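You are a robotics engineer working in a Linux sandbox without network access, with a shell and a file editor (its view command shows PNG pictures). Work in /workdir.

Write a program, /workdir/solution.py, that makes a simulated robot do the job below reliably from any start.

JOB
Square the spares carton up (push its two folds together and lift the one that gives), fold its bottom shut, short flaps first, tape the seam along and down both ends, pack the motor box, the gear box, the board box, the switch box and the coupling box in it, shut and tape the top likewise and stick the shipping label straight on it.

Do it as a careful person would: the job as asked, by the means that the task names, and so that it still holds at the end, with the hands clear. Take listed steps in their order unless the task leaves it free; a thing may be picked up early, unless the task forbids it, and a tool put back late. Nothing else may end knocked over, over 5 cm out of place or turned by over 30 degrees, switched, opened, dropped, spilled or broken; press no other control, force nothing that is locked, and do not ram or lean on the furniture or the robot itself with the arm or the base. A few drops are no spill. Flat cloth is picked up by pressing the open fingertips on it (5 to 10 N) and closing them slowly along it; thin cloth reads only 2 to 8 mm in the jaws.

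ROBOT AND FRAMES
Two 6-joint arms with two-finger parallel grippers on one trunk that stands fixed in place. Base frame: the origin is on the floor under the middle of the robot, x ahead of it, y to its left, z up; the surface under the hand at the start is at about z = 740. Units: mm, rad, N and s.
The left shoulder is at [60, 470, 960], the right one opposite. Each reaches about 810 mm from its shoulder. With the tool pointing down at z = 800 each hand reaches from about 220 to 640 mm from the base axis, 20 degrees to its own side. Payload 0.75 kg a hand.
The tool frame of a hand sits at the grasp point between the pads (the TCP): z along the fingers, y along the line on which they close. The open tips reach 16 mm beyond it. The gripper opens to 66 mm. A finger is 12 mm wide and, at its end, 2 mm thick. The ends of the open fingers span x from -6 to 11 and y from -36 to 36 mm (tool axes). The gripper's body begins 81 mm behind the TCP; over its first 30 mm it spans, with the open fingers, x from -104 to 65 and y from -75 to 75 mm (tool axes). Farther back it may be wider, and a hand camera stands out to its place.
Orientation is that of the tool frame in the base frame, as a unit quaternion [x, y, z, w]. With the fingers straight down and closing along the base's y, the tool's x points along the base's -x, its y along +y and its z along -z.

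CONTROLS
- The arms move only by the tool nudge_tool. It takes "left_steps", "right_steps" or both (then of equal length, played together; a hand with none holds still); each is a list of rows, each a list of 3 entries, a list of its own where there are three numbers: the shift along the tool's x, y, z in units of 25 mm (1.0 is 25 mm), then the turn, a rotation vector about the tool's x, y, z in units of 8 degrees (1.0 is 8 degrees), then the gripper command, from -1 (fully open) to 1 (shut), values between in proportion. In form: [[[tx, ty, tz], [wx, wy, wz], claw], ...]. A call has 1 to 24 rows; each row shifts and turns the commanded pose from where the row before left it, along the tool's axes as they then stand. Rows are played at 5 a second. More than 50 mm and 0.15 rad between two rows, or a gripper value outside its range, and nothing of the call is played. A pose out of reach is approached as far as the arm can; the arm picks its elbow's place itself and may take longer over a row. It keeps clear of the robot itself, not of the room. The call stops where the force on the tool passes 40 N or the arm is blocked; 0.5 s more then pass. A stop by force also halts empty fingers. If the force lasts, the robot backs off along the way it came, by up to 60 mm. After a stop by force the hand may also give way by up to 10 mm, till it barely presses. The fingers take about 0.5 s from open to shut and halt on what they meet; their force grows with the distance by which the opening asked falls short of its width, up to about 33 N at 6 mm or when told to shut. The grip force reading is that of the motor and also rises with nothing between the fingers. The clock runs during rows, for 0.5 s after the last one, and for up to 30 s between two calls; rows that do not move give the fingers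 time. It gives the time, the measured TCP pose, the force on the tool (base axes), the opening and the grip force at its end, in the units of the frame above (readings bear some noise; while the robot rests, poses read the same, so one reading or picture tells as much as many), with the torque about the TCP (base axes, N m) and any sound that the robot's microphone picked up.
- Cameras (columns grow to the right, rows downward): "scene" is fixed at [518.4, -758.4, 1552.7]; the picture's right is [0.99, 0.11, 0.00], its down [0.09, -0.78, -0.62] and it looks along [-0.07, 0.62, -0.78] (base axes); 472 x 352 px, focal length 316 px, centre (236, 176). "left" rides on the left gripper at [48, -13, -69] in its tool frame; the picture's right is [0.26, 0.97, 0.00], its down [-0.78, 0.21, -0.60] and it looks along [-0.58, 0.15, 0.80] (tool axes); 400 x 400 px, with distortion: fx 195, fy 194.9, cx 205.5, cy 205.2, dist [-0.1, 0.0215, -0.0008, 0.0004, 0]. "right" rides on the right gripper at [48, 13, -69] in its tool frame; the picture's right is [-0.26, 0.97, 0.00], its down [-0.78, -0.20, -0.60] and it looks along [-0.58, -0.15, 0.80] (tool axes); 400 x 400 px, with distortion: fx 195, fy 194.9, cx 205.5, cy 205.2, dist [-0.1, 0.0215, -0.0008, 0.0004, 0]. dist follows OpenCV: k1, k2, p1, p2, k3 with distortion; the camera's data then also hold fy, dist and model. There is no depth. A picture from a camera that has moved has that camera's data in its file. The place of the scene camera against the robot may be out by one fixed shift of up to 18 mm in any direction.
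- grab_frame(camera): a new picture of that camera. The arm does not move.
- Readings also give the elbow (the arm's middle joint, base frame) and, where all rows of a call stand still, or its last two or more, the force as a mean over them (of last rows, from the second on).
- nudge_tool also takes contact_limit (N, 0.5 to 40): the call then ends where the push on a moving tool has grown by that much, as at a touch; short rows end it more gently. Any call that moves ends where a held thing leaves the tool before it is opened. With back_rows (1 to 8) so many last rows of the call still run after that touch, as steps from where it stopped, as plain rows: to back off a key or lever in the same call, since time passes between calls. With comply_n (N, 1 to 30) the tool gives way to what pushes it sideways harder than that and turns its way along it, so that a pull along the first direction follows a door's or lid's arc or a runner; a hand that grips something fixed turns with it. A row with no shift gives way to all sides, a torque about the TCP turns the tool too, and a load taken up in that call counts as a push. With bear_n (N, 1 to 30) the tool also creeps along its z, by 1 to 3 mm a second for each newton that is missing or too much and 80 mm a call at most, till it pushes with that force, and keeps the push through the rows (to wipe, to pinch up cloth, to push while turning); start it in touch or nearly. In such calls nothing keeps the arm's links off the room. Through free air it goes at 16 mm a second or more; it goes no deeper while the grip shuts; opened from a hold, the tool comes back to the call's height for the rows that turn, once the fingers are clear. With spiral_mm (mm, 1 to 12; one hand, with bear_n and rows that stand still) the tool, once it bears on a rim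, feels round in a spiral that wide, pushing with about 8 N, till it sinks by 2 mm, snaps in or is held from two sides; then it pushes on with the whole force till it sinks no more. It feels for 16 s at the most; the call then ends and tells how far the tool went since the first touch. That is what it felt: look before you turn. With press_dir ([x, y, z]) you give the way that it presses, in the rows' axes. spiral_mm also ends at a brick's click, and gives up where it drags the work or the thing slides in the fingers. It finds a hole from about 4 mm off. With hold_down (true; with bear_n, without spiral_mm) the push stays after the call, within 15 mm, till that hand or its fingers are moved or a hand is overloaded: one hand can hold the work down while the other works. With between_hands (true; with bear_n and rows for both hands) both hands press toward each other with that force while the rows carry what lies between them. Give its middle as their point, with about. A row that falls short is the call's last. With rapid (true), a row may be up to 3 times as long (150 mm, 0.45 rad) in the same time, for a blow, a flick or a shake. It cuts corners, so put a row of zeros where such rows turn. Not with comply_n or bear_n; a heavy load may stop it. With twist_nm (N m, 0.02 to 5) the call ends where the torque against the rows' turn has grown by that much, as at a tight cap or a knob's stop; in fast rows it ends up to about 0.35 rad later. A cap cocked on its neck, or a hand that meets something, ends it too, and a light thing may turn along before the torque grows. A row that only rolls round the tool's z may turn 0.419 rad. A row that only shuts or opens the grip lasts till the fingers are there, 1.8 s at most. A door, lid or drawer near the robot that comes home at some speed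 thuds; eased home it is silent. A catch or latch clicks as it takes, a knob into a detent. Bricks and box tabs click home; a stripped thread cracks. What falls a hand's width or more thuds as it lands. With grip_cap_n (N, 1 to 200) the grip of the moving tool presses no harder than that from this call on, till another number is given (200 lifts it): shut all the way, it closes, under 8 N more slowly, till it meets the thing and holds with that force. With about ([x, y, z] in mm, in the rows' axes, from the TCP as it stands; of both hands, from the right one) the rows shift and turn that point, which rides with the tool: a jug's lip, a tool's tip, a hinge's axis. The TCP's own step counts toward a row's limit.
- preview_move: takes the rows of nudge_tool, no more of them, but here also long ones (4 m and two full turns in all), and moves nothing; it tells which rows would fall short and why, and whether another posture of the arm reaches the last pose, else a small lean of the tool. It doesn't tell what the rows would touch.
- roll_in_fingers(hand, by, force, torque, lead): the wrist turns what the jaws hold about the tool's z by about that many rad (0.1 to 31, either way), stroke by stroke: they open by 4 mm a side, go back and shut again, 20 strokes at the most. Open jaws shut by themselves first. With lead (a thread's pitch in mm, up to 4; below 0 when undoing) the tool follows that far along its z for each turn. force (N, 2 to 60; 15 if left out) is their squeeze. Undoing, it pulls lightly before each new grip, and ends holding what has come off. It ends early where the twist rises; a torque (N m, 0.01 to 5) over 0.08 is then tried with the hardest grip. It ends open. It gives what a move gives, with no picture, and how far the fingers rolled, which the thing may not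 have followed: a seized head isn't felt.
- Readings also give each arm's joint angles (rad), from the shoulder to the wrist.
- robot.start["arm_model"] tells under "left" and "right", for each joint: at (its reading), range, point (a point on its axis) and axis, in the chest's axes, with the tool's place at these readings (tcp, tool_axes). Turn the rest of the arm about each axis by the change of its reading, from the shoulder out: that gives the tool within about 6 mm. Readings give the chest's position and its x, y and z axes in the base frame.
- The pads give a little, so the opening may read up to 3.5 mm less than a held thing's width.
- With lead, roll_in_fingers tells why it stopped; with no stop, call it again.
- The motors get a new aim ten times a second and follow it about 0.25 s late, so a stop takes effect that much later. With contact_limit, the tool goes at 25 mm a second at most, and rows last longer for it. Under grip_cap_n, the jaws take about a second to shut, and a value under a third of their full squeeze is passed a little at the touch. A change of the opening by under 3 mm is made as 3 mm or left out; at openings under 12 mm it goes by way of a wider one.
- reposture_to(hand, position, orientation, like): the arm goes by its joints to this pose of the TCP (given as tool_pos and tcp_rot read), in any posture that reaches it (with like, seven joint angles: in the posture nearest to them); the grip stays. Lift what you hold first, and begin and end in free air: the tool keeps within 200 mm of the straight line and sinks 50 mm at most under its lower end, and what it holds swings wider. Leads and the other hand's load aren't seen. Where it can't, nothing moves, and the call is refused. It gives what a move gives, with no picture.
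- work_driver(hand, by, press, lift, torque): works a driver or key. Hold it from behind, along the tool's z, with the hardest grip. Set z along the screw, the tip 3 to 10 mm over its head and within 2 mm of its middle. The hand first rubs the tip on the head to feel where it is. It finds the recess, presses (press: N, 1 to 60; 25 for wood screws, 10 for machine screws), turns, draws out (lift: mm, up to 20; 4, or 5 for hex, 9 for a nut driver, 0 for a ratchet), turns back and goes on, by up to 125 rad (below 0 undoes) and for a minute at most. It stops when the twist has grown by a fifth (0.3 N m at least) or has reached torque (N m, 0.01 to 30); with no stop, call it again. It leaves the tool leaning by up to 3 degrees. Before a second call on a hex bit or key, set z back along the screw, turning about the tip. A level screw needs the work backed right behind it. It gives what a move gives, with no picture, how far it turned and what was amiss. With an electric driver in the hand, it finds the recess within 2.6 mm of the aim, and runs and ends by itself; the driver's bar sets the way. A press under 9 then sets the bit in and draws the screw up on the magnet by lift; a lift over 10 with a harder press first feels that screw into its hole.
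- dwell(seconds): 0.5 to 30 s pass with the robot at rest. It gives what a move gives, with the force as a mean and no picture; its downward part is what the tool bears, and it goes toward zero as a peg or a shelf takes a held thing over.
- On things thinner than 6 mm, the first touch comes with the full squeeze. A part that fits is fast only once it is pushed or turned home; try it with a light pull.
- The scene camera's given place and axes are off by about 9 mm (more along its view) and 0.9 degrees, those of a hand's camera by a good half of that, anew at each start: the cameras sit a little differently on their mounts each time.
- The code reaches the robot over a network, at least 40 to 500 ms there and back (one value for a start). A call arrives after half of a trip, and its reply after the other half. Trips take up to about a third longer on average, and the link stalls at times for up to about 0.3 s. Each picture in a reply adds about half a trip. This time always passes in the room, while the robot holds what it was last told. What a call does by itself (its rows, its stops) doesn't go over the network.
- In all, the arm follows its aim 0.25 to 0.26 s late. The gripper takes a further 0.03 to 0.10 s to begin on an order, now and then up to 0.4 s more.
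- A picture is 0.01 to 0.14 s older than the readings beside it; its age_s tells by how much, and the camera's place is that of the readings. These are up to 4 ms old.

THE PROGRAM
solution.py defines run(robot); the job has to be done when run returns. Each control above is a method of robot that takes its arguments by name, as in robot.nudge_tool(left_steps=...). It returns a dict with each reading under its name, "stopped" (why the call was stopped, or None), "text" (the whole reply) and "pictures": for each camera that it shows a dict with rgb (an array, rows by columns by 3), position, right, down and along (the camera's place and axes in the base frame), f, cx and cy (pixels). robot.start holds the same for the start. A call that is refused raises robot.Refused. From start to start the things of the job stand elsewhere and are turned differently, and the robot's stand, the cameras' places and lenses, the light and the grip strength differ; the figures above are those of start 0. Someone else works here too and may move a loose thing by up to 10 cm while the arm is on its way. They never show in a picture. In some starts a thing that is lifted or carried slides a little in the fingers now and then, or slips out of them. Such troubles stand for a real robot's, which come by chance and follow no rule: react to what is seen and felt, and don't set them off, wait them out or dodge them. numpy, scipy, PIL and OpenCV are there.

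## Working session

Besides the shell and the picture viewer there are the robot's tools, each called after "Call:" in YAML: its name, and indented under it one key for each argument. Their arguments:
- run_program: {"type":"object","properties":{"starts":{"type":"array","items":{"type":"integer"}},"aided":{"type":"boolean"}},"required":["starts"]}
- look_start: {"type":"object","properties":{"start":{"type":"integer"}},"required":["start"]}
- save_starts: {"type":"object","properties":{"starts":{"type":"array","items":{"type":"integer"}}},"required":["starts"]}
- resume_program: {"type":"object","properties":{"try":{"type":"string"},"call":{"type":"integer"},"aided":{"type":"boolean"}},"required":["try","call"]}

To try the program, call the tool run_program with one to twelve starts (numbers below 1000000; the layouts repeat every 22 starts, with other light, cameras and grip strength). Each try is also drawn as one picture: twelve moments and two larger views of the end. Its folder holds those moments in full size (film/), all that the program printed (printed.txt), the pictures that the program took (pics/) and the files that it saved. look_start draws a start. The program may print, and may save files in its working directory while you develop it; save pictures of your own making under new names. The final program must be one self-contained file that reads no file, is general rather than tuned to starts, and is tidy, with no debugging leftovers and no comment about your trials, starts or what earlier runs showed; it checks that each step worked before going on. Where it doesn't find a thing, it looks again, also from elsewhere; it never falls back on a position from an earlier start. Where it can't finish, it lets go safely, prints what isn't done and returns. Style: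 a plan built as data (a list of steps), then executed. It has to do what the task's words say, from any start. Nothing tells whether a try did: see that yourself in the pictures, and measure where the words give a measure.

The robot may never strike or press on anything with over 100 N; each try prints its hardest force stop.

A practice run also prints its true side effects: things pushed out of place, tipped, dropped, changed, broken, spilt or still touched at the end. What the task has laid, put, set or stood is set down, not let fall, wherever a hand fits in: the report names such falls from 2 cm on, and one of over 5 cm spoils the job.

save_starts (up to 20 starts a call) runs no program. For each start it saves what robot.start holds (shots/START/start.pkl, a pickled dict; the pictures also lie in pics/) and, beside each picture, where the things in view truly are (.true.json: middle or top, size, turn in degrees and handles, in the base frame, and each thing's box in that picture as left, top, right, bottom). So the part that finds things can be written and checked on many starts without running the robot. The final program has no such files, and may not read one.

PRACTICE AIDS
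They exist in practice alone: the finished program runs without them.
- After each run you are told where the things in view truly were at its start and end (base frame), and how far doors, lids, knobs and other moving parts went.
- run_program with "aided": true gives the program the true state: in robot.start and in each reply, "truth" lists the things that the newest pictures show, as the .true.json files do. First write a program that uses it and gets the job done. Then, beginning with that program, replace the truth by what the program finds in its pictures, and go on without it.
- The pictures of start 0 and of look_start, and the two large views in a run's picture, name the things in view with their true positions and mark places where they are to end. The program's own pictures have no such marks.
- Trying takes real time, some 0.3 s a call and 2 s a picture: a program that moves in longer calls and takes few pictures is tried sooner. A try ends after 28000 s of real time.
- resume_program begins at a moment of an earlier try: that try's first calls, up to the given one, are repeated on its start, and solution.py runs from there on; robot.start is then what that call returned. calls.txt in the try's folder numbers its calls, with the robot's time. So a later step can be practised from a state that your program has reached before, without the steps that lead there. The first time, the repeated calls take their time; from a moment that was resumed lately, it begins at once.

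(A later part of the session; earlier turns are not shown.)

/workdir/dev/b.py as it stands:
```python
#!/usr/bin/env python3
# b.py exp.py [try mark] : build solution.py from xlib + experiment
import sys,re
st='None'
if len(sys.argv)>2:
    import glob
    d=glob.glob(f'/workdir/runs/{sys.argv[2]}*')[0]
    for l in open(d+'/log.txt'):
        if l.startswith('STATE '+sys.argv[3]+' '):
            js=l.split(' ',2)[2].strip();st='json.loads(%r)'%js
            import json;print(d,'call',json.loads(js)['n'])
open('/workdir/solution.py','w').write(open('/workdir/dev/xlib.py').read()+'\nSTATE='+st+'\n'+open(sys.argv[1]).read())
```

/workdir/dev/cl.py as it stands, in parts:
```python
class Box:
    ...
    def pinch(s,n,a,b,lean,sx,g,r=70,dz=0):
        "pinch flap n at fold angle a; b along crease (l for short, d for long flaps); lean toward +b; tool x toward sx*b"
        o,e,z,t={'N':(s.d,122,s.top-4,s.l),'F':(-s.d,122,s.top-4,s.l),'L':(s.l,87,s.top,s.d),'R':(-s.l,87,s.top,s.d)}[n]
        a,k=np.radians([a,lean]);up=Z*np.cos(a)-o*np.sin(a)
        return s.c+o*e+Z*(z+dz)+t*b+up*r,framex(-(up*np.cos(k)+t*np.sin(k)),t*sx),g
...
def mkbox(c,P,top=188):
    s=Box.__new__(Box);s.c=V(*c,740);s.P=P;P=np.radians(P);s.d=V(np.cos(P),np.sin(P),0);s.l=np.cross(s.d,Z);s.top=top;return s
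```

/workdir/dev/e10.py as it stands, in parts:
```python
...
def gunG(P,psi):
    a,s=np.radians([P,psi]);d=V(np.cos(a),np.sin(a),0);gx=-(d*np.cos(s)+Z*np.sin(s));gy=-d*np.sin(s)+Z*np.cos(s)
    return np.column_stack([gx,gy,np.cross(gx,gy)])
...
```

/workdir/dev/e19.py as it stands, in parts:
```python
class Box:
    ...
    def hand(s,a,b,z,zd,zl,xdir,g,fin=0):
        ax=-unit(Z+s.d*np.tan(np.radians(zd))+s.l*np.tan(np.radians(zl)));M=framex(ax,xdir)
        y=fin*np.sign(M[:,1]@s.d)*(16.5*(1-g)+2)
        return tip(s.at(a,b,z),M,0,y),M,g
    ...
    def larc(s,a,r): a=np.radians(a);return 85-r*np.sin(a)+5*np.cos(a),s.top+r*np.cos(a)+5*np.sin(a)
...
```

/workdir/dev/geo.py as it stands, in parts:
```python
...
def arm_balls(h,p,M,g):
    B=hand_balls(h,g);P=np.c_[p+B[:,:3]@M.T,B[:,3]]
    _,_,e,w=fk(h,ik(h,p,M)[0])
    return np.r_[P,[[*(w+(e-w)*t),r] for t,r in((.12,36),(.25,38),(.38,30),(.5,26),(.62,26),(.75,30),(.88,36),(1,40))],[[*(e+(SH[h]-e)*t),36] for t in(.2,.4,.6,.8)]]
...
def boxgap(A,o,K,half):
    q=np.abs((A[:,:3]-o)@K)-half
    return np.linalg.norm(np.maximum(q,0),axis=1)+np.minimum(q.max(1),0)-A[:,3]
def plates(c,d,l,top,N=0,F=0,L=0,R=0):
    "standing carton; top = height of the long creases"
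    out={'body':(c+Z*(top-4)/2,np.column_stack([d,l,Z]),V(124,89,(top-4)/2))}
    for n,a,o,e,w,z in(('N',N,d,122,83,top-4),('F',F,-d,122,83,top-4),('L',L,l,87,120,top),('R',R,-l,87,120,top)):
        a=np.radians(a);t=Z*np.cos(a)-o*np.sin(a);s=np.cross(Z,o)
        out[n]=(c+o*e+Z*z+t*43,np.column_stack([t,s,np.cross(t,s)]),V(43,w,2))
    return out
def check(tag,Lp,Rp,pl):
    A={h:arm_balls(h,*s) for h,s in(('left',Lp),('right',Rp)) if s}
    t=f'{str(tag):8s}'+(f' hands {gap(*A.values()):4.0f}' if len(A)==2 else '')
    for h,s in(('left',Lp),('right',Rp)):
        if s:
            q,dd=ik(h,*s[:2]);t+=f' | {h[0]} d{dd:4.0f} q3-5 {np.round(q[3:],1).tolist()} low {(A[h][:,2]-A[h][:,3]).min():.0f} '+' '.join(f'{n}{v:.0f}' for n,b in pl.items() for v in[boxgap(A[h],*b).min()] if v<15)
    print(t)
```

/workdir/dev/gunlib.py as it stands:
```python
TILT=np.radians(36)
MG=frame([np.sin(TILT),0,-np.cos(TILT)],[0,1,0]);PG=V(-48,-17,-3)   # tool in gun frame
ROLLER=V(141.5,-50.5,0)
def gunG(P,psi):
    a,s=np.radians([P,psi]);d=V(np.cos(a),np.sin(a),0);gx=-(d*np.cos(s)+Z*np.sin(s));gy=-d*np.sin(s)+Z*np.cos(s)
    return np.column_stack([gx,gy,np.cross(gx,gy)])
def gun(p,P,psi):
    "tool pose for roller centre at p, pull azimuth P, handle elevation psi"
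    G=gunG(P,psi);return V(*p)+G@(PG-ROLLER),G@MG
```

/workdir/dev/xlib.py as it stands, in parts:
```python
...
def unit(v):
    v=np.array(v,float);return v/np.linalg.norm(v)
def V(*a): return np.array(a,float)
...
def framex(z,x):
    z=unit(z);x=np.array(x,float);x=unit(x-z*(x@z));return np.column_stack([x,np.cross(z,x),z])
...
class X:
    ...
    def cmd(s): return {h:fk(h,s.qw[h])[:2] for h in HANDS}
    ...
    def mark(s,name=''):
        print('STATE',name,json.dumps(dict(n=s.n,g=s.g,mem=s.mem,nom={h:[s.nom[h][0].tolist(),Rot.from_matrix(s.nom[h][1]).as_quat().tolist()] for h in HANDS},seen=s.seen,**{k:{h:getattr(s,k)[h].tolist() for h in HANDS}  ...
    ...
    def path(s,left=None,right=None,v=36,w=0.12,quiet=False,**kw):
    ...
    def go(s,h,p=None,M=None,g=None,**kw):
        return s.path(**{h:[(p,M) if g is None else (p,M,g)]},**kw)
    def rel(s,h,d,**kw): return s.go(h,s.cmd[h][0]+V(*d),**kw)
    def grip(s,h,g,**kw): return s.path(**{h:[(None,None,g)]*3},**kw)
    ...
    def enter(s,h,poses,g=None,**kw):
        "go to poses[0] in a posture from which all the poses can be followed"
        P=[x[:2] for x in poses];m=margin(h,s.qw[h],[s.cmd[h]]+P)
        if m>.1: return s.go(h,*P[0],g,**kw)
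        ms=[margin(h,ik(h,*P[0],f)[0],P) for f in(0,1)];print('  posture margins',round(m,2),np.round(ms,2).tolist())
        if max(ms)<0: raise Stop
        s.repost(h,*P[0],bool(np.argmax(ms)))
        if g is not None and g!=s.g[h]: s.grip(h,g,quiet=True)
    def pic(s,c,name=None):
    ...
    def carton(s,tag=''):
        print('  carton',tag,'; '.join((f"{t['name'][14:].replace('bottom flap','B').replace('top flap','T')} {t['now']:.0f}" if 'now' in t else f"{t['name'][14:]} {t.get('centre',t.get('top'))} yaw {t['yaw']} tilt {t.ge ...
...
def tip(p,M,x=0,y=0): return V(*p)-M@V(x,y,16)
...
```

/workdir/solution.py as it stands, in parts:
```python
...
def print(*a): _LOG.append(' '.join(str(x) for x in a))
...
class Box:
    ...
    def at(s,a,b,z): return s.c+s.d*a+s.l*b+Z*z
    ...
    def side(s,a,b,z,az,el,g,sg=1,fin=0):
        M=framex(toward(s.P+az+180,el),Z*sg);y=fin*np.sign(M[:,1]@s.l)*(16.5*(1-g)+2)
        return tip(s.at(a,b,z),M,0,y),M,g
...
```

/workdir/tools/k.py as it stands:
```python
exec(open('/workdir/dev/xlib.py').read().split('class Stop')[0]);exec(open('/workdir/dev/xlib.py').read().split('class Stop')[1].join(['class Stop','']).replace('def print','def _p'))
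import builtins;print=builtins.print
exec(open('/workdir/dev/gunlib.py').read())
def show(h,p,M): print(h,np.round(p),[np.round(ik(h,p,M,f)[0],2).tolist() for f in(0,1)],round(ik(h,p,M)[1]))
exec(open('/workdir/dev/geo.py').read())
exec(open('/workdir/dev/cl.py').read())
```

Call:
resume_program:
  try: "044_start1"
  call: 94
  aided: true

```text
start 1: the program ran to its end; ended at 170 s after 38 calls; force stops 0; side effects: none; picture: runs/045_start1/film.png
truly, at the start (base frame, mm): motor box middle [375.0, 85.0, 763.0], turned -87.0 degrees; spares carton inside top [445.0, -125.0, 828.0], turned -90.0 degrees; gear box middle [424.0, 287.0, 756.0], turned 179.0 degrees; board box middle [484.0, 161.0, 751.0], turned 162.0 degrees; switch box middle [553.0, 245.0, 753.0], turned -156.0 degrees; coupling box middle [508.0, 78.0, 755.0], turned 30.0 degrees; shipping label middle [645.0, 175.0, 815.0], turned -90.0 degrees; spares carton left bottom flap middle [400.0, -90.0, 749.0], turned to 0.0 degrees (shut 90.0, open 0.0); spares carton front bottom flap middle [396.0, -125.0, 742.0], turned to 0.0 degrees (shut 90.0, open 0.0); spares carton left wall middle [490.0, -90.0, 749.0], turned to 2.0 degrees (shut 90.0, open 0.0); spares carton back bottom flap middle [396.0, -295.0, 752.0], turned to 0.0 degrees (shut 90.0, open 0.0); spares carton right bottom flap middle [400.0, -330.0, 745.0], turned to -0.0 degrees (shut 90.0, open 0.0); spares carton back wall middle [490.0, -295.0, 752.0], turned to 178.0 degrees (shut 90.0, open 0.0); spares carton left top flap middle [580.0, -90.0, 749.0], turned to 0.0 degrees (shut 90.0, open 0.0); spares carton front top flap middle [584.0, -125.0, 742.0], turned to 0.0 degrees (shut 90.0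, open 0.0); spares carton right wall middle [490.0, -330.0, 745.0], turned to 2.0 degrees (shut 90.0, open 0.0)
truly, at the end (base frame, mm): spares carton middle [448.0, -267.0, 876.0], turned -52.0 degrees; motor box middle [375.0, 85.0, 763.0], turned -87.0 degrees; spares carton inside top [516.0, -214.0, 921.0], turned -52.0 degrees; gear box middle [424.0, 287.0, 756.0], turned 179.0 degrees; board box middle [488.0, 168.0, 751.0], turned 165.0 degrees; switch box middle [553.0, 245.0, 753.0], turned -156.0 degrees; coupling box middle [511.0, 82.0, 755.0], turned 20.0 degrees; shipping label middle [645.0, 175.0, 815.0], turned -90.0 degrees; spares carton left bottom flap middle [454.0, -134.0, 963.0], turned to 22.6 degrees (shut 90.0, open 0.0); spares carton left wall middle [444.0, -121.0, 876.0], turned to 87.6 degrees (shut 90.0, open 0.0); spares carton back bottom flap middle [590.0, -167.0, 970.0], turned to -0.8 degrees (shut 90.0, open 0.0); spares carton front bottom flap middle [447.0, -268.0, 970.0], turned to -1.4 degrees (shut 90.0, open 0.0); spares carton back wall middle [589.0, -167.0, 876.0], turned to 92.4 degrees (shut 90.0, open 0.0); spares carton left top flap middle [444.0, -121.0, 787.0], turned to 0.0 degrees (shut 90.0, open 0.0); spares carton right bottom flap middle [568.0, -279.0, 933.0], turned to 77.6 degrees (shut 90.0, open 0.0); spares carton back top flap middle [588.0, -168.0, 783.0], turned to 1.3 degrees (shut 90.0, open 0.0)
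truly, parts that move: spares carton left bottom flap turns from 90 (shut) to 0 (open) degrees: 0 at the start, -0.7 to 50.1 on the way, 22.6 at the end; spares carton front bottom flap turns from 90 (shut) to 0 (open) degrees: 0 at the start, -1.5 to 0.5 on the way, -1.4 at the end; spares carton left wall turns from 90 (shut) to 0 (open) degrees: 2 at the start, 2 to 93.4 on the way, 87.6 at the end; spares carton back bottom flap turns from 90 (shut) to 0 (open) degrees: 0 at the start, -4.9 to 0 on the way, -0.8 at the end; spares carton right bottom flap turns from 90 (shut) to 0 (open) degrees: -0 at the start, -0 to 141.4 on the way, 77.6 at the end; spares carton back wall turns from 90 (shut) to 0 (open) degrees: 178 at the start, 86.6 to 178 on the way, 92.4 at the end; spares carton left top flap turns from 90 (shut) to 0 (open) degrees: 0 at the start, 0 to 0 on the way, 0 at the end; spares carton front top flap turns from 90 (shut) to 0 (open) degrees: 0 at the start, -1 to 6.1 on the way, 0.5 at the end
```

```bash
cd /workdir; dev/p 045 200
```

```text
/workdir/runs/045_start1
#96 l at [ 470.2   -1.2 1028.4] e [-1.7 -1.1 -5.1] r [ 0.5  0.4 -0.3] F [  9.7 -12.6   2.7] g 49.5 
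#97 l at [ 474.   130.5 1031. ] e [ 2.1  0.7 -2.5] r [ 0.3  0.1 -0. ] F [ 8.3 -7.9  1.7] g 49.5 
  carton   [398.0, -188.0, 876.0] yaw -56.0 tilt 90; back wall 92; left wall 88; right B 78; right wall 88
  box [ 471.5 -141.5  740. ] 124.3
#99 r at [ 540.8 -206.6 1060.3] e [ 2.4  2.2 -0.3] r [0.2 0.1 0.3] F [-15.1  -6.7  -7.1] g 0.0 
#100 r at [ 388.4  -49.4 1035.5] e [-0.4  0.8 -0.2] r [-0.4  0.3  0.3] F [ 7.8 10.8  2.3] g 66.0 
#101 r at [404.6 -41.1 994.2] e [ 1.8 -0.5  0.2] r [-0.6  0.   0.5] F [-0.7  0.   3.7] g 66.0 
#102 r at [403.9 -41.1 992.2] e [ 1.1 -0.4 -1.8] r [-0.4  0.3  0.3] F [-4.2 -5.   0. ] g 2.4 
#103 r at [406.7 -39.4 992.4] e [3.9 1.3 8.4] r [ 0.6 -0.6 -0.1] F [ 3.8  4.8 11.8] g 2.3 
  carton 0  [405.0, -189.0, 876.0] yaw -55.0 tilt 90; back T 3; back wall 91; left wall 89; right B 78; right wall 89
#105 r at [419.6 -61.  989. ] e [ 2.1  1.3 10.1] r [ 0.6 -1.   0.5] F [7.2 8.2 4.2] g 2.5 
  carton 1  [404.0, -192.0, 876.0] yaw -55.0 tilt 90; back wall 91; left B 20; left wall 89; right B 78; right wall 89
#107 r at [436.2 -85.  967.5] e [3.2 0.  6.5] r [ 0.6 -0.3  0. ] F [-0.4  0.5  8.2] g 2.4 
  carton 2  [406.0, -193.0, 876.0] yaw -55.0 tilt 90; back wall 90; left B 50; left wall 90; right B 78; right wall 90
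#109 r at [435.1 -85.6 962.6] e [ 2.1 -0.6  1.6] r [0.1 0.1 0.5] F [-3.4 -0.8  3.8] g 33.7 
#110 r at [ 438.1 -108.7 1018.9] e [2.4 0.2 0. ] r [-0.3  0.   0.5] F [ 0.8  0.1 -5.6] g 33.4 
  carton rel  [409.0, -203.0, 876.0] yaw -55.0 tilt 90; back wall 92; left B 23; left wall 88; right B 78; right wall 88
  box [ 481.5 -157.   740. ] 124.8
#112 r at [ 417.5  -71.5 1026.7] e [1.  1.6 0.7] r [0.1 0.1 0.5] F [-7.6 -9.4 -2.1] g 0.0 
#113 r at [ 417.   -73.3 1003.2] e [ 0.4 -0.1 -2.8] r [-0.4  0.2  0.2] F [1.6 1.2 2.7] g 0.0 
#114 r at [ 444.9 -105.6  970.7] e [-1.7  6.9  3.2] r [0.5 0.2 0.7] F [-10.3  -6.3  -1.6] g 0.0 
  carton 70  [436.0, -243.0, 876.0] yaw -54.0 tilt 90; back wall 92; left B 29; left wall 88; right B 78; right wall 88
#116 r at [ 446.1 -102.4  941.2] e [-2.3  8.6  7.1] r [ 1.1 -0.3  1.2] F [-10.3  -7.2   1.9] g 0.0 
  carton 0  [444.0, -254.0, 876.0] yaw -54.0 tilt 90; back wall 92; left B 28; left wall 88; right B 78; right wall 88
#118 r at [435.9 -97.5 999.1] e [ 0.9  1.3 -0.7] r [-0.2  0.1  0.4] F [10.7  9.6  1.9] g 0.0 
  carton rel  [445.0, -260.0, 876.0] yaw -53.0 tilt 90; back wall 92; left B 23; left wall 88; right B 78
#120 r at [ 448.1 -104.9  940. ] e [-0.3  6.1  6. ] r [ 0.7 -0.1  1.1] F [-10.   -7.5   1.8] g 0.0 
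  carton 1  [446.0, -260.0, 876.0] yaw -53.0 tilt 90; back wall 92; left B 27; left wall 88; right B 78; right wall 88
#122 r at [435.3 -99.5 999.4] e [ 0.3 -0.7 -0.4] r [-0.4  0.2  0.3] F [9.8 8.9 2.1] g 0.0 
  carton rel  [446.0, -264.0, 876.0] yaw -53.0 tilt 90; back wall 92; left B 23; left wall 88; right B 78
#124 r at [ 447.9 -106.1  938.4] e [-0.5  4.8  4.3] r [ 0.6 -0.3  1. ] F [-10.5  -8.7   1.2] g 0.0 
  carton 2  [446.0, -264.0, 876.0] yaw -53.0 tilt 90; back wall 92; left B 26; left wall 88; right B 78; right wall 88
#126 r at [435.5 -98.2 998.2] e [ 0.4  0.6 -1.7] r [-0.3  0.2  0.3] F [9.8 9.5 1.3] g 0.0 
  carton rel  [446.0, -265.0, 876.0] yaw -52.0 tilt 90; back wall 92; left B 23; left wall 88; right B 78
#128 r at [ 448.4 -106.6  935.7] e [-0.   4.3  1.7] r [ 0.5 -0.1  0.9] F [-10.6  -8.8  -0.1] g 0.0 
  carton 3  [447.0, -266.0, 877.0] yaw -52.0 tilt 90; back wall 92; left B 26; left wall 88; right B 78; right wall 88
#131 r at [435.  -98.7 997.6] e [-0.1  0.1 -2.2] r [-0.4  0.2  0.3] F [11.   9.2  1.7] g 0.0 
  carton rel  [448.0, -267.0, 876.0] yaw -52.0 tilt 90; back wall 92; left B 23; left wall 88; right B 78
```

```bash
cd /workdir
cat >> dev/cl.py <<'E'
def _upper(s,n,a,t,b,lean,sx,gap,r=56,dz=0):
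    "tool turned by t like a pinch; the outer fingertip lies on the flap (angle a) at radius r"
    M=s.pinch(n,t,b,lean,sx,1)[1];p,Ma,_=s.pinch(n,a,b,0,sx,1,r,dz);o={'N':s.d,'F':-s.d,'L':s.l,'R':-s.l}[n]
    out=lambda a:o*np.cos(np.radians(a))+Z*np.sin(np.radians(a))
    return p+out(a)*2-M@V(0,np.sign(M[:,1]@out(t))*gap/2,16),M,1-gap/33
def _straddle(s,n,b,z,gap,ll,xs,ui=None):
    o={'N':s.d,'F':-s.d}[n];M=framex(-unit(Z+s.l*np.tan(np.radians(ll))),s.l*xs)
    return tip(s.c+o*(126-gap/2 if ui is None else ui+gap/2)+s.l*b+Z*(s.top-4+z),M),M,1-gap/33
Box.upper=_upper;Box.straddle=_straddle
E
cat > /tmp/t.py <<'E'
exec(open('tools/k.py').read())
B=mkbox((471,-142),125);d,l=B.d,B.l
for n,sx,b,lean in (('N',-1,0,-20),('F',-1,0,-15)):
  for a,t,gap in ((55,50,8),(65,50,20),(80,45,36),(95,40,44),(110,35,44)):
    check(a,None,B.upper(n,a,t,b,lean,sx,gap),plates(B.c,d,l,188,*((a,78) if n=='N' else (0,a))))
  for z,gap,a in ((45,66,55),(0,66,90),(-30,66,118),(-50,66,135),(-50,26,160)):
    check(a,None,B.straddle(n,0,z,gap,-6,-1),plates(B.c,d,l,188,*((a,78) if n=='N' else (0,a))))
for u,lean in((72,45),(40,45),(0,45)):
 for a in(0,20,45,60,75):
  check(a,B.pinch('L',a,u,lean,1,1),None,plates(B.c,d,l,188,78,78,a))
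E
python3 /tmp/t.py
```

```text
55       | r d 470 q3-5 [1.0, 1.1, -0.4] low 948 N-1 F11 R-6
65       | r d 468 q3-5 [1.1, 1.1, -0.5] low 931 body7 N-1 F-0 R-6
80       | r d 467 q3-5 [1.0, 1.0, -0.5] low 907 body-17 N-1 F-7 R-6
95       | r d 465 q3-5 [0.9, 1.0, -0.5] low 890 body-34 N-1 F-12 R-6
110      | r d 463 q3-5 [0.8, 0.9, -0.4] low 878 body-46 N-1 F-16 R-6
55       | r d 564 q3-5 [-0.0, 1.5, 0.2] low 967 N-2
90       | r d 548 q3-5 [-0.0, 1.4, 0.2] low 924 body-0 N-2 R13
118      | r d 539 q3-5 [-0.0, 1.3, 0.3] low 894 body-30 N1 L-7 R13
135      | r d 534 q3-5 [-0.0, 1.2, 0.3] low 874 body-50 N6 L-11 R13
160      | r d 539 q3-5 [-0.0, 1.2, 0.3] low 874 body-35 N2 L-11 R13
55       | r d 500 q3-5 [-0.9, 1.3, 0.4] low 949 F-1 R0
65       | r d 499 q3-5 [-1.0, 1.3, 0.5] low 931 body7 F-0 L15 R0
80       | r d 498 q3-5 [-0.9, 1.2, 0.5] low 907 body-17 F-0 L11 R0
95       | r d 495 q3-5 [-0.8, 1.2, 0.5] low 890 body-34 F-0 L11 R0
110      | r d 491 q3-5 [-0.7, 1.1, 0.5] low 879 body-45 F-1 L11 R0
55       | r d 553 q3-5 [0.0, 1.5, -0.1] low 969 F-2
90       | r d 536 q3-5 [0.0, 1.3, -0.1] low 924 body-0 F-2 R13
118      | r d 527 q3-5 [0.0, 1.2, -0.1] low 894 body-30 F1 L-7 R13
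135      | r d 522 q3-5 [0.0, 1.2, -0.1] low 874 body-50 F6 L-11 R13
160      | r d 525 q3-5 [0.0, 1.2, -0.2] low 874 body-35 F2 L-11 R13
0        | l d 558 q3-5 [-0.1, 0.7, 0.2] low 964 L-3
20       | l d 550 q3-5 [0.4, 0.7, -0.1] low 965 L-3
45       | l d 542 q3-5 [1.1, 0.8, -0.4] low 960 L-3
60       | l d 540 q3-5 [1.4, 0.9, -0.5] low 923 body5 N4 L-3 R-11
75       | l d 541 q3-5 [1.6, 1.0, -0.6] low 886 body-8 N-6 L-3 R-18
0        | l d 589 q3-5 [-0.1, 0.9, 0.2] low 956 L-3
20       | l d 580 q3-5 [0.3, 0.8, -0.0] low 958 L-3
45       | l d 573 q3-5 [1.0, 0.8, -0.3] low 955 L-3 R14
60       | l d 571 q3-5 [1.3, 0.9, -0.4] low 923 body-1 N-6 L-3 R-11
75       | l d 572 q3-5 [1.6, 1.0, -0.4] low 886 body-36 N-12 L-3 R-19
0        | l d 626 q3-5 [-0.1, 1.1, 0.1] low 942 L-3
20       | l d 619 q3-5 [0.3, 1.0, 0.1] low 940 L-3
45       | l d 612 q3-5 [0.8, 1.0, 0.1] low 936 L-3 R14
60       | l d 610 q3-5 [1.0, 1.0, 0.0] low 923 body-1 N-14 L-3 R-13
75       | l d 611 q3-5 [1.3, 1.0, -0.0] low 886 body-38 N-14 L-3 R-28
```

```bash
cd /workdir; cat > /tmp/t.py <<'E'
exec(open('tools/k.py').read())
B=mkbox((471,-142),125);d,l=B.d,B.l
for n,sx,b,lean in (('N',-1,0,-14),('F',-1,0,-14)):
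  for a,t,gap in ((55,50,8),(65,45,22),(80,35,36),(95,25,44),(110,15,44)):
    check(a,None,B.upper(n,a,t,b,lean,sx,gap),plates(B.c,d,l,188,*((a,78) if n=='N' else (0,a))))
  for z,gap,a in ((45,66,55),(0,66,90),(-30,66,118),(-50,66,135),(-50,26,160)):
    check(a,None,B.straddle(n,3,z,gap,-15,-1),plates(B.c,d,l,188,*((a,78) if n=='N' else (0,a))))
E
python3 /tmp/t.py
cat dev/cl.py > dev/e20.py; cat >> dev/e20.py <<'E'
def main(x):
    x.grip('left',-.5,quiet=True);x.rel('left',-x.cmd['left'][1][:,2]*70);x.rel('left',[0,130,0]);x.pic('scene');x.carton();B=Box(x);d,l=B.d,B.l;h='right'
    st=[B.pinch('N',a,0,-14,-1,1,dz=dz) for a,dz in((0,0),(0,-10),(22,-10),(50,-8))]
    p,M,g=st[0];x.rel(h,[0,0,60])
    x.enter(h,[(p-M[:,2]*45,M)]+st,g=-1);x.go(h,p,M,v=15);x.grip(h,1)
    x.path(right=st[1:],v=6,w=.06);x.pic('scene');x.carton(50)
    U=[B.upper('N',a,t,0,-14,-1,gap) for a,t,gap in ((55,50,12),(65,45,24),(80,35,36),(95,25,44),(110,15,44))]
    for i,s in enumerate(U):
        x.go(h,*s,v=6,w=.06);x.pic('scene',f'u{i}');x.carton(i)
    up=B.upper('N',45,15,0,-14,-1,44,r=70)
    for i in range(3):
        x.path(right=[U[3],up],v=12);x.pic('scene');x.carton('rel')
        if i==2: break
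        x.path(right=U[3:],v=8)
        if i==1: x.r.dwell(seconds=20);x.n+=1
        x.pic('scene');x.carton('again')
    x.rel(h,[0,0,30]);x.mark('n60');B=Box(x)
    S=lambda z,gap:B.straddle('N',3,z,gap,-15,-1)
    x.go(h,*S(85,66));x.go(h,*S(40,66),v=12)
    for z,gap in((0,66),(-30,66),(-48,66),(-48,46),(-48,28)):
        x.path(right=[S(z,gap)]*(1 if gap==66 else 3),v=8);x.pic('scene',f'v{z}_{gap}');x.carton((z,gap))
    x.path(right=[S(-48,66)]*3+[S(-20,66),S(20,66),S(90,66)],v=12);x.pic('scene','w');x.carton('rel');x.mark('n')
E
python3 dev/b.py dev/e20.py 044 f
```

```text
55       | r d 493 q3-5 [1.0, 1.2, -0.4] low 949 N-1 F14 R1
65       | r d 493 q3-5 [0.9, 1.2, -0.4] low 931 body7 N-0 F13 R1
80       | r d 493 q3-5 [0.7, 1.1, -0.3] low 913 body-11 N-0 R1
95       | r d 493 q3-5 [0.5, 1.0, -0.2] low 901 body-23 N-1 F13 R1
110      | r d 495 q3-5 [0.3, 1.0, -0.0] low 894 body-30 N-1 L14 R1
55       | r d 535 q3-5 [-0.1, 1.2, 0.3] low 968 N-3
90       | r d 518 q3-5 [-0.1, 1.1, 0.3] low 923 body-1 N-3 R3
118      | r d 509 q3-5 [-0.1, 1.0, 0.3] low 893 body-31 N0 L13 R3
135      | r d 504 q3-5 [-0.1, 1.0, 0.3] low 873 body-51 N6 L8 R3
160      | r d 509 q3-5 [-0.1, 1.0, 0.3] low 873 body-36 N1 L8 R4
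55       | r d 504 q3-5 [-0.9, 1.3, 0.4] low 949 F-1 R1
65       | r d 504 q3-5 [-0.9, 1.3, 0.4] low 931 body7 F-0 R1
80       | r d 502 q3-5 [-0.7, 1.2, 0.4] low 913 body-11 F-0 R1
95       | r d 499 q3-5 [-0.5, 1.1, 0.3] low 901 body-23 F-1 R1
110      | r d 495 q3-5 [-0.3, 1.0, 0.2] low 894 body-30 F-1 L14 R1
55       | r d 523 q3-5 [0.0, 1.2, -0.1] low 968 F-3
90       | r d 506 q3-5 [0.0, 1.1, -0.1] low 923 body-1 F-3 R3
118      | r d 497 q3-5 [0.0, 1.0, -0.1] low 893 body-31 F0 L13 R3
135      | r d 491 q3-5 [0.0, 0.9, -0.1] low 873 body-51 F6 L8 R3
160      | r d 494 q3-5 [0.1, 0.9, -0.2] low 873 body-36 F1 L8 R3
/workdir/runs/044_start1 call 94
```

Call:
resume_program:
  try: "044_start1"
  call: 94
  aided: true

```text
start 1: the program ran to its end; ended at 175 s after 46 calls; force stops 0; side effects: none; picture: runs/046_start1/film.png
truly, at the start (base frame, mm): motor box middle [375.0, 85.0, 763.0], turned -87.0 degrees; spares carton inside top [445.0, -125.0, 828.0], turned -90.0 degrees; gear box middle [424.0, 287.0, 756.0], turned 179.0 degrees; board box middle [484.0, 161.0, 751.0], turned 162.0 degrees; switch box middle [553.0, 245.0, 753.0], turned -156.0 degrees; coupling box middle [508.0, 78.0, 755.0], turned 30.0 degrees; shipping label middle [645.0, 175.0, 815.0], turned -90.0 degrees; spares carton left bottom flap middle [400.0, -90.0, 749.0], turned to 0.0 degrees (shut 90.0, open 0.0); spares carton front bottom flap middle [396.0, -125.0, 742.0], turned to 0.0 degrees (shut 90.0, open 0.0); spares carton left wall middle [490.0, -90.0, 749.0], turned to 2.0 degrees (shut 90.0, open 0.0); spares carton back bottom flap middle [396.0, -295.0, 752.0], turned to 0.0 degrees (shut 90.0, open 0.0); spares carton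 right bottom flap middle [400.0, -330.0, 745.0], turned to -0.0 degrees (shut 90.0, open 0.0); spares carton back wall middle [490.0, -295.0, 752.0], turned to 178.0 degrees (shut 90.0, open 0.0); spares carton left top flap middle [580.0, -90.0, 749.0], turned to 0.0 degrees (shut 90.0, open 0.0); spares carton front top flap middle [584.0, -125.0, 742.0], turned to 0.0 degrees (shut 90.0, open 0.0); spares carton right wall middle [490.0, -330.0, 745.0], turned to 2.0 degrees (shut 90.0, open 0.0)
truly, at the end (base frame, mm): spares carton middle [406.0, -195.0, 876.0], turned -56.0 degrees; motor box middle [375.0, 85.0, 763.0], turned -87.0 degrees; spares carton inside top [477.0, -146.0, 921.0], turned -56.0 degrees; gear box middle [424.0, 287.0, 756.0], turned 179.0 degrees; board box middle [488.0, 168.0, 751.0], turned 165.0 degrees; switch box middle [553.0, 245.0, 753.0], turned -156.0 degrees; coupling box middle [511.0, 82.0, 755.0], turned 20.0 degrees; shipping label middle [645.0, 175.0, 815.0], turned -90.0 degrees; spares carton left bottom flap middle [433.0, -85.0, 926.0], turned to 86.1 degrees (shut 90.0, open 0.0); spares carton front bottom flap middle [406.0, -195.0, 970.0], turned to -0.0 degrees (shut 90.0, open 0.0); spares carton back bottom flap middle [553.0, -102.0, 970.0], turned to -0.2 degrees (shut 90.0, open 0.0); spares carton left wall middle [410.0, -48.0, 876.0], turned to 87.7 degrees (shut 90.0, open 0.0); spares carton right bottom flap middle [525.0, -214.0, 933.0], turned to 77.5 degrees (shut 90.0, open 0.0); spares carton back wall middle [552.0, -102.0, 876.0], turned to 92.3 degrees (shut 90.0, open 0.0); spares carton left top flap middle [410.0, -48.0, 787.0], turned to -0.0 degrees (shut 90.0, open 0.0); spares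 carton right wall middle [548.0, -249.0, 876.0], turned to 87.7 degrees (shut 90.0, open 0.0)
truly, parts that move: spares carton left bottom flap turns from 90 (shut) to 0 (open) degrees: 0 at the start, -1.2 to 154.7 on the way, 86.1 at the end; spares carton front bottom flap turns from 90 (shut) to 0 (open) degrees: 0 at the start, 0 to 0.5 on the way, -0 at the end; spares carton left wall turns from 90 (shut) to 0 (open) degrees: 2 at the start, 2 to 92.1 on the way, 87.7 at the end; spares carton back bottom flap turns from 90 (shut) to 0 (open) degrees: 0 at the start, -0.2 to 0 on the way, -0.2 at the end; spares carton right bottom flap turns from 90 (shut) to 0 (open) degrees: -0 at the start, -0 to 82.7 on the way, 77.5 at the end; spares carton back wall turns from 90 (shut) to 0 (open) degrees: 178 at the start, 87.9 to 178 on the way, 92.3 at the end; spares carton left top flap turns from 90 (shut) to 0 (open) degrees: 0 at the start, 0 to 0 on the way, -0 at the end; spares carton front top flap turns from 90 (shut) to 0 (open) degrees: 0 at the start, -1 to 1.8 on the way, 1.2 at the end
```

```bash
cd /workdir; dev/p 046 200
```

```text
/workdir/runs/046_start1
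#96 l at [ 470.5   -1.3 1028.4] e [-1.4 -1.1 -5.1] r [ 0.4  0.3 -0.1] F [  9.6 -12.6   2.6] g 49.5 
#97 l at [ 473.7  130.3 1029.8] e [ 1.7  0.5 -3.7] r [ 0.4  0.4 -0.1] F [ 8.5 -7.9  1.9] g 49.5 
  carton   [398.0, -188.0, 876.0] yaw -56.0 tilt 90; back wall 92; left wall 88; right B 78; right wall 88
  box [ 471.5 -141.5  740. ] 124.3
#99 r at [ 540.8 -206.6 1060.3] e [ 2.4  2.2 -0.3] r [0.2 0.1 0.3] F [-15.1  -6.7  -7.1] g 0.0 
#100 r at [ 394.7  -44.4 1039. ] e [0.9 2.5 1.4] r [ 0.1 -0.1  0.3] F [-5.  -8.1 -1.9] g 66.0 
#101 r at [404.4 -40.4 993.2] e [ 1.6  0.3 -0.8] r [-0.7  0.3  0.6] F [-0.3  0.5  3.2] g 66.0 
#102 r at [405.  -40.2 991.9] e [ 2.2  0.5 -2.1] r [-0.5  0.1  0.2] F [3.3 5.3 5.8] g 2.4 
#103 r at [435.1 -84.4 967. ] e [2.1 0.6 6. ] r [ 0.5 -0.3  0. ] F [0.6 0.  7.7] g 2.3 
  carton 50  [404.0, -192.0, 876.0] yaw -54.0 tilt 90; back wall 91; left B 50; left wall 89; right B 78; right wall 89
#105 r at [430.5 -87.2 967. ] e [-3.1  5.7  3.9] r [0.4 0.2 0.9] F [10.1  8.6 -0.2] g 12.7 
  carton 0  [403.0, -195.0, 876.0] yaw -54.0 tilt 90; back wall 92; front T 2; left B 44; left wall 88; right B 78; right wall 88
#107 r at [435.1 -95.4 959.6] e [-3.5  4.7  7.7] r [0.7 0.4 0.6] F [1.7 0.4 1.1] g 24.4 
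  carton 1  [404.0, -197.0, 876.0] yaw -54.0 tilt 90; back wall 92; front T 2; left B 48; left wall 88; right B 78; right wall 88
#109 r at [441.9 -99.1 953.4] e [-1.9  8.5 15.3] r [ 1.4 -0.8  0.6] F [-2.3  0.2  1.8] g 37.1 
  carton 2  [406.0, -196.0, 876.0] yaw -54.0 tilt 90; back T 2; back wall 92; left B 57; left wall 88; right B 78; right wall 88
#111 r at [ 447.3 -104.6  940.7] e [ 1.3  6.4 14.8] r [ 1.2 -0.7  0.6] F [-1.8 -2.   2.1] g 44.5 
  carton 3  [408.0, -195.0, 876.0] yaw -54.0 tilt 90; back T 3; back wall 92; left B 78; left wall 88; right B 78; right wall 88
#113 r at [ 448.6 -103.8  931.5] e [ 4.8  4.  15.5] r [ 1.4 -1.2  0.3] F [-2.4 -3.5  4.4] g 44.2 
  carton 4  [409.0, -195.0, 876.0] yaw -54.0 tilt 90; back T 4; back wall 92; left B 98; right B 78; right wall 88
#115 r at [ 442.5 -100.8  986.5] e [1.6 2.7 2.3] r [0.1 0.1 0.6] F [ 4.1  1.9 -3.2] g 44.0 
  carton rel  [406.0, -197.0, 876.0] yaw -54.0 tilt 90; back T 2; back wall 92; front T 2; left B 50; left wall 88; right B 78; right wall 88
#117 r at [ 447.3 -104.9  922.3] e [3.5 2.9 6.3] r [ 0.5 -0.2  0.1] F [-9.  -9.1  3.7] g 44.1 
  carton again  [408.0, -195.0, 876.0] yaw -54.0 tilt 90; back T 4; back wall 92; left B 109; right B 78; right wall 88
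#119 r at [ 441.8 -102.4  986.7] e [0.9 1.1 2.5] r [ 0.  -0.1  0.3] F [ 2.6 -0.5 -5.6] g 44.0 
  carton rel  [404.0, -195.0, 876.0] yaw -55.0 tilt 90; back T 2; back wall 92; front T 2; left B 56; left wall 88; right B 78; right wall 88
#121 r at [ 446.9 -105.5  921.1] e [3.1 2.3 5.1] r [ 0.5 -0.1  0.2] F [-4.8 -5.1  3.5] g 44.1 
  carton again  [406.0, -193.0, 876.0] yaw -55.0 tilt 90; back T 4; back wall 92; left B 110; right B 78; right wall 88
#124 r at [ 442.4 -102.3  986.6] e [1.5 1.2 2.4] r [-0.1 -0.1  0.2] F [ 1.7  0.5 -4.8] g 44.0 
  carton rel  [404.0, -195.0, 876.0] yaw -55.0 tilt 90; back T 2; back wall 92; front T 2; left B 66; left wall 88; right B 78; right wall 88
#126 r at [ 442.7 -102.6 1015.6] e [1.8 0.9 1.3] r [-0.2 -0.1  0.2] F [ 1.8 -0.2 -4.1] g 44.0 
  box [ 477.  -147.5  740. ] 125.1
#127 r at [ 423.6  -70.6 1025.3] e [1.  1.5 0.8] r [-0.   0.3  0.3] F [ -8.  -11.1  -3.3] g 66.0 
#128 r at [423.4 -72.9 973.6] e [ 0.8 -0.9 -5.9] r [-0.7  0.4  0. ] F [3.1 1.7 2.5] g 66.0 
#129 r at [423.5 -71.4 940.8] e [1.  0.7 1.4] r [-0.5  0.1  0.2] F [ 0.  -0.8  5. ] g 66.0 
  carton (0, 66)  [404.0, -195.0, 876.0] yaw -55.0 tilt 90; back T 2; back wall 92; front T 2; left B 93; right B 78; right wall 88
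#131 r at [422.7 -70.3 911.6] e [0.2 1.8 2.1] r [-0.3  0.   0.6] F [0.6 0.3 6.1] g 66.0 
  carton (-30, 66)  [404.0, -195.0, 876.0] yaw -55.0 tilt 90; back T 2; back wall 92; front T 2; left B 118; right B 78; right wall 88
#133 r at [423.4 -70.3 894.4] e [0.8 1.8 2.9] r [-0.3 -0.1  0.5] F [1.2 0.  5.5] g 66.0 
  carton (-48, 66)  [404.0, -195.0, 876.0] yaw -55.0 tilt 90; back T 2; back wall 92; front T 2; left B 130; right B 78; right wall 88
#135 r at [420.8 -65.3 893.3] e [ 4.  -1.4  1.8] r [-0.2  0.  -0. ] F [-3.7 -7.5  1.1] g 47.1 
  carton (-48, 46)  [406.0, -196.0, 876.0] yaw -55.0 tilt 90; back T 2; back wall 92; left B 140; right B 78; right wall 88
#137 r at [416.7 -58.9 893.3] e [ 5.1 -2.3  1.8] r [ 0.   0.  -0.2] F [-1.  -2.3 -0.2] g 26.7 stopped in row 3 (right hand): the held thing left the tool; the commanded pose is now the measured one
   >> stopped in row 3 (right hand): the held thing left the tool; the commanded pose is now the measured one
  carton (-48, 28)  [407.0, -197.0, 876.0] yaw -55.0 tilt 90; back wall 92; left B 155; right B 78; right wall 88
#139 r at [ 422.7  -72.2 1046.4] e [ 0.1 -0.2 17. ] r [ 1.6 -1.2  0.1] F [-7.9 -8.5 -4.4] g 65.7 
  carton rel  [406.0, -195.0, 876.0] yaw -56.0 tilt 90; back wall 92; left B 86; left wall 88; right B 78; right wall 88
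```

```bash
cd /workdir
cat >> dev/geo.py <<'E'
def gun_balls(p,P,psi):
    G=gunG(P,psi);B=[(141.5,-50.5,z,12) for z in(-14,0,14)]+[(38+40*np.cos(a),7.5+40*np.sin(a),z,15) for a in np.arange(0,6.2,.52) for z in(-12,12)]
    B+=[(x,-17,0,16) for x in np.linspace(-140,-30,7)]+[(x,y,z,10) for x,y in((128,-22),(110,-35),(110,-10)) for z in(-18,18)]
    B=np.array(B,float);return np.c_[p+(B[:,:3]-ROLLER)@G.T,B[:,3]]
E
sed -n '/^def main/,$p' runs/028_start1/solution.py | cut -c1-220;sed -n '/^def main/,$p' runs/033_start1/solution.py | cut -c1-220
cat > /tmp/t.py <<'E'
exec(open('tools/k.py').read())
B=mkbox((477,-147),125);d,l=B.d,B.l
pl=plates(B.c,d,l,188,90,90,90,90)
for nm,Lp in(('a45',B.side(55,0,192,-45,35,-1,-1)),('a0',B.side(70,0,192,0,40,-1,-1)),('a25',B.side(70,0,192,-25,30,-1,-1))):
  print(nm)
  for u,z,psi in((-136,130,100),(-136,130,90),(-136,185,80),(-124,204,60),(-80,204,45),(-40,204,45),(0,204,45),(60,204,45),(124,204,45),(136,180,30),(136,130,20),(136,130,0)):
    p=B.at(u,0,z);R=(*gun(p,B.P,psi),.3);G=gun_balls(p,B.P,psi)
    check(f'{u},{psi} g{gap(G,arm_balls("left",*Lp)):.0f} c{boxgap(G[3:],*pl["body"]).min():.0f}',Lp,R,pl)
E
python3 /tmp/t.py
```

```text
def main(x):
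    h='right';G=Rz(np.radians(10));c=V(524,-546,769)
    p,M=c+G@PG,G@MG
    x.enter(h,[(p+Z*100,M),(p,M)]);x.go(h,p+Z*40);x.go(h,p,v=10);x.pic(h,'g0');x.grip(h,1)
    x.go(h,p+Z*120,v=10);x.pic(h,'g1');x.pic('scene','s1');print(x.fresh.get('red tape gun'))
    x.learn(h);x.mark('lifted')
    st=[gun([560,-300,900],180,40),gun([560,-300,770],180,40),gun([400,-300,770],180,40),gun([400,-300,770],180,90),gun([400,-300,770],180,135)]
    for s in st: print(s[0],[np.round(ik(h,*s,f)[0],2).tolist() for f in(0,1)])
    x.enter(h,st);x.learn(h);x.go(h,*st[0]);x.pic(h,'g2');x.pic('scene','s2');print(x.fresh.get('red tape gun'))
    x.mark('up')
def main(x):
    h='right'
    def show(n):
        x.pic('scene',n)
        print('  ',{k:{a:b for a,b in t.items() if a not in('name','box','size')} for k,t in x.fresh.items() if 'tape' in k or not any(w in k for w in('spares','box','label','leaflet'))})
    x.go('left',*view('left',V(470,-90,760),300,[-.2,1,.6]))
    x.go(h,*gun([525,-90,800],180,75),v=25);show('c');x.pic('left','lc')
    x.go(h,*gun([525,-90,738],180,75),v=5);show('d');x.pic('left','ld')
    x.go(h,*gun([460,-90,738],180,75),v=8);show('e');x.pic('left','le')
    x.go(h,*gun([400,-90,738],180,75),v=8);show('f');x.pic('left','lf')
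    x.mark('pulled')
    x.go(h,*gun([390,-90,820],180,75),v=8);show('h');x.pic('left','lh')
a45
-136,100 g165 c23 hands  227 | l d 584 q3-5 [-0.9, 1.0, 1.3] low 926 body2 N-0 L-4 R-4 | r d 466 q3-5 [0.9, 0.7, 2.2] low 980 
-136,90 g165 c17 hands  188 | l d 584 q3-5 [-0.9, 1.0, 1.3] low 926 body2 N-0 L-4 R-4 | r d 451 q3-5 [0.6, 0.5, 2.3] low 982 
-136,80 g153 c31 hands  169 | l d 584 q3-5 [-0.9, 1.0, 1.3] low 926 body2 N-0 L-4 R-4 | r d 467 q3-5 [0.2, 0.6, 2.7] low 983 
-124,60 g120 c39 hands  103 | l d 584 q3-5 [-0.9, 1.0, 1.3] low 926 body2 N-0 L-4 R-4 | r d 455 q3-5 [-0.7, 0.6, -2.9] low 984 
-80,45 g34 c40 hands   28 | l d 584 q3-5 [-0.9, 1.0, 1.3] low 926 body2 N-0 L-4 R-4 | r d 453 q3-5 [-1.2, 0.8, -2.6] low 982 
-40,45 g12 c40 hands    3 | l d 584 q3-5 [-0.9, 1.0, 1.3] low 926 body2 N-0 L-4 R-4 | r d 467 q3-5 [-1.2, 0.9, -2.5] low 981 
0,45 g-8 c40 hands    7 | l d 584 q3-5 [-0.9, 1.0, 1.3] low 926 body2 N-0 L-4 R-4 | r d 484 q3-5 [-1.2, 1.0, -2.5] low 979 
60,45 g-3 c40 hands   44 | l d 584 q3-5 [-0.9, 1.0, 1.3] low 926 body2 N-0 L-4 R-4 | r d 514 q3-5 [-1.1, 1.1, -2.5] low 976 
124,45 g-17 c40 hands   57 | l d 584 q3-5 [-0.9, 1.0, 1.3] low 926 body2 N-0 L-4 R-4 | r d 551 q3-5 [-1.1, 1.3, -2.6] low 970 
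136,30 g-25 c19 hands   56 | l d 584 q3-5 [-0.9, 1.0, 1.3] low 926 body2 N-0 L-4 R-4 | r d 570 q3-5 [-1.3, 1.4, -2.7] low 958 
136,20 g-10 c5 hands   90 | l d 584 q3-5 [-0.9, 1.0, 1.3] low 926 body2 N-0 L-4 R-4 | r d 574 q3-5 [-1.4, 1.4, -2.6] low 908 
136,0 g27 c15 hands  140 | l d 584 q3-5 [-0.9, 1.0, 1.3] low 926 body2 N-0 L-4 R-4 | r d 598 q3-5 [-1.6, 1.5, -2.9] low 826 
a0
-136,100 g203 c23 hands  230 | l d 521 q3-5 [0.1, 0.4, -0.1] low 926 body2 N0 L-4 R-4 | r d 466 q3-5 [0.9, 0.7, 2.2] low 980 
-136,90 g203 c17 hands  190 | l d 521 q3-5 [0.1, 0.4, -0.1] low 926 body2 N0 L-4 R-4 | r d 451 q3-5 [0.6, 0.5, 2.3] low 982 
-136,80 g192 c31 hands  166 | l d 521 q3-5 [0.1, 0.4, -0.1] low 926 body2 N0 L-4 R-4 | r d 467 q3-5 [0.2, 0.6, 2.7] low 983 
-124,60 g130 c39 hands   87 | l d 521 q3-5 [0.1, 0.4, -0.1] low 926 body2 N0 L-4 R-4 | r d 455 q3-5 [-0.7, 0.6, -2.9] low 984 
-80,45 g34 c40 hands   16 | l d 521 q3-5 [0.1, 0.4, -0.1] low 926 body2 N0 L-4 R-4 | r d 453 q3-5 [-1.2, 0.8, -2.6] low 982 
-40,45 g7 c40 hands   -4 | l d 521 q3-5 [0.1, 0.4, -0.1] low 926 body2 N0 L-4 R-4 | r d 467 q3-5 [-1.2, 0.9, -2.5] low 981 
0,45 g-22 c40 hands  -18 | l d 521 q3-5 [0.1, 0.4, -0.1] low 926 body2 N0 L-4 R-4 | r d 484 q3-5 [-1.2, 1.0, -2.5] low 979 
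60,45 g-22 c40 hands    9 | l d 521 q3-5 [0.1, 0.4, -0.1] low 926 body2 N0 L-4 R-4 | r d 514 q3-5 [-1.1, 1.1, -2.5] low 976 
124,45 g-30 c40 hands  -23 | l d 521 q3-5 [0.1, 0.4, -0.1] low 926 body2 N0 L-4 R-4 | r d 551 q3-5 [-1.1, 1.3, -2.6] low 970 
136,30 g-28 c19 hands  -25 | l d 521 q3-5 [0.1, 0.4, -0.1] low 926 body2 N0 L-4 R-4 | r d 570 q3-5 [-1.3, 1.4, -2.7] low 958 
136,20 g-21 c5 hands   36 | l d 521 q3-5 [0.1, 0.4, -0.1] low 926 body2 N0 L-4 R-4 | r d 574 q3-5 [-1.4, 1.4, -2.6] low 908 
136,0 g5 c15 hands  111 | l d 521 q3-5 [0.1, 0.4, -0.1] low 926 body2 N0 L-4 R-4 | r d 598 q3-5 [-1.6, 1.5, -2.9] low 826 
a25
-136,100 g189 c23 hands  257 | l d 516 q3-5 [-1.2, 0.5, 1.5] low 921 body1 N-1 L-4 R-4 | r d 466 q3-5 [0.9, 0.7, 2.2] low 980 
-136,90 g189 c17 hands  218 | l d 516 q3-5 [-1.2, 0.5, 1.5] low 921 body1 N-1 L-4 R-4 | r d 451 q3-5 [0.6, 0.5, 2.3] low 982 
-136,80 g178 c31 hands  195 | l d 516 q3-5 [-1.2, 0.5, 1.5] low 921 body1 N-1 L-4 R-4 | r d 467 q3-5 [0.2, 0.6, 2.7] low 983 
-124,60 g152 c39 hands  119 | l d 516 q3-5 [-1.2, 0.5, 1.5] low 921 body1 N-1 L-4 R-4 | r d 455 q3-5 [-0.7, 0.6, -2.9] low 984 
-80,45 g57 c40 hands   47 | l d 516 q3-5 [-1.2, 0.5, 1.5] low 921 body1 N-1 L-4 R-4 | r d 453 q3-5 [-1.2, 0.8, -2.6] low 982 
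-40,45 g31 c40 hands   23 | l d 516 q3-5 [-1.2, 0.5, 1.5] low 921 body1 N-1 L-4 R-4 | r d 467 q3-5 [-1.2, 0.9, -2.5] low 981 
0,45 g6 c40 hands    1 | l d 516 q3-5 [-1.2, 0.5, 1.5] low 921 body1 N-1 L-4 R-4 | r d 484 q3-5 [-1.2, 1.0, -2.5] low 979 
60,45 g-25 c40 hands   19 | l d 516 q3-5 [-1.2, 0.5, 1.5] low 921 body1 N-1 L-4 R-4 | r d 514 q3-5 [-1.1, 1.1, -2.5] low 976 
124,45 g-22 c40 hands   36 | l d 516 q3-5 [-1.2, 0.5, 1.5] low 921 body1 N-1 L-4 R-4 | r d 551 q3-5 [-1.1, 1.3, -2.6] low 970 
136,30 g-21 c19 hands   19 | l d 516 q3-5 [-1.2, 0.5, 1.5] low 921 body1 N-1 L-4 R-4 | r d 570 q3-5 [-1.3, 1.4, -2.7] low 958 
136,20 g-22 c5 hands   60 | l d 516 q3-5 [-1.2, 0.5, 1.5] low 921 body1 N-1 L-4 R-4 | r d 574 q3-5 [-1.4, 1.4, -2.6] low 908 
136,0 g4 c15 hands  118 | l d 516 q3-5 [-1.2, 0.5, 1.5] low 921 body1 N-1 L-4 R-4 | r d 598 q3-5 [-1.6, 1.5, -2.9] low 826 
```

```bash
cd /workdir; cat > /tmp/t.py <<'E'
exec(open('tools/k.py').read())
B=mkbox((477,-147),125);d,l=B.d,B.l
Lp=B.pinch('L',0,72,45,1,1)
def Rf(a,r=66,dz=0):
    b,z=B.larc(a,r);return B.hand(-30,-b,z+dz,0,-35,-d,1)
for a in(-15,0,30,60,90): check(a,Lp,Rf(a),plates(B.c,d,l,188,86,78,0,max(a,0)))
R=Rf(90,60)
for a in(0,25,50): check(a,B.pinch('L',a,72,45,1,1),R,plates(B.c,d,l,188,86,78,a,90))
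for a,t,gap in((55,50,12),(65,45,30),(75,30,50),(85,15,66),(92,0,66)): check(a,B.upper('L',a,t,60,45,1,gap),R,plates(B.c,d,l,188,86,78,a,90))
check('h',B.side(70,0,192,-25,30,-1,-1),R,plates(B.c,d,l,188,86,78,90,90))
E
python3 /tmp/t.py
```

```text
-15      hands  176 | l d 566 q3-5 [-0.1, 0.7, 0.2] low 963 L-3 | r d 361 q3-5 [0.0, 0.6, -1.6] low 985 
0        hands  161 | l d 566 q3-5 [-0.1, 0.7, 0.2] low 963 L-3 | r d 377 q3-5 [0.0, 0.6, -1.6] low 985 R-1
30       hands  130 | l d 566 q3-5 [-0.1, 0.7, 0.2] low 963 L-3 | r d 403 q3-5 [0.0, 0.6, -1.6] low 984 R1
60       hands  106 | l d 566 q3-5 [-0.1, 0.7, 0.2] low 963 L-3 | r d 415 q3-5 [0.0, 0.6, -1.6] low 964 R2
90       hands  101 | l d 566 q3-5 [-0.1, 0.7, 0.2] low 963 L-3 | r d 412 q3-5 [0.0, 0.5, -1.6] low 932 body8 F-5 R2
0        hands  105 | l d 566 q3-5 [-0.1, 0.7, 0.2] low 963 L-3 | r d 407 q3-5 [0.0, 0.5, -1.6] low 932 body8 F-5 R2
25       hands   62 | l d 555 q3-5 [0.5, 0.7, -0.1] low 963 L-3 | r d 407 q3-5 [0.0, 0.5, -1.6] low 932 body8 F-5 R2
50       hands   -1 | l d 548 q3-5 [1.2, 0.8, -0.4] low 948 L-3 | r d 407 q3-5 [0.0, 0.5, -1.6] low 932 body8 F-5 R2Traceback (most recent call last):
  File "/tmp/t.py", line 9, in <module>
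    for a,t,gap in((55,50,12),(65,45,30),(75,30,50),(85,15,66),(92,0,66)): check(a,B.upper('L',a,t,60,45,1,gap),R,plates(B.c,d,l,188,86,78,a,90))
                                                                           ~~~~~^^^^^^^^^^^^^^^^^^^^^^^^^^^^^^^^^^^^^^^^^^^^^^^^^^^^^^^^^^^^^^^^^
  File "<string>", line 29, in check
TypeError: 'int' object is not callable
```

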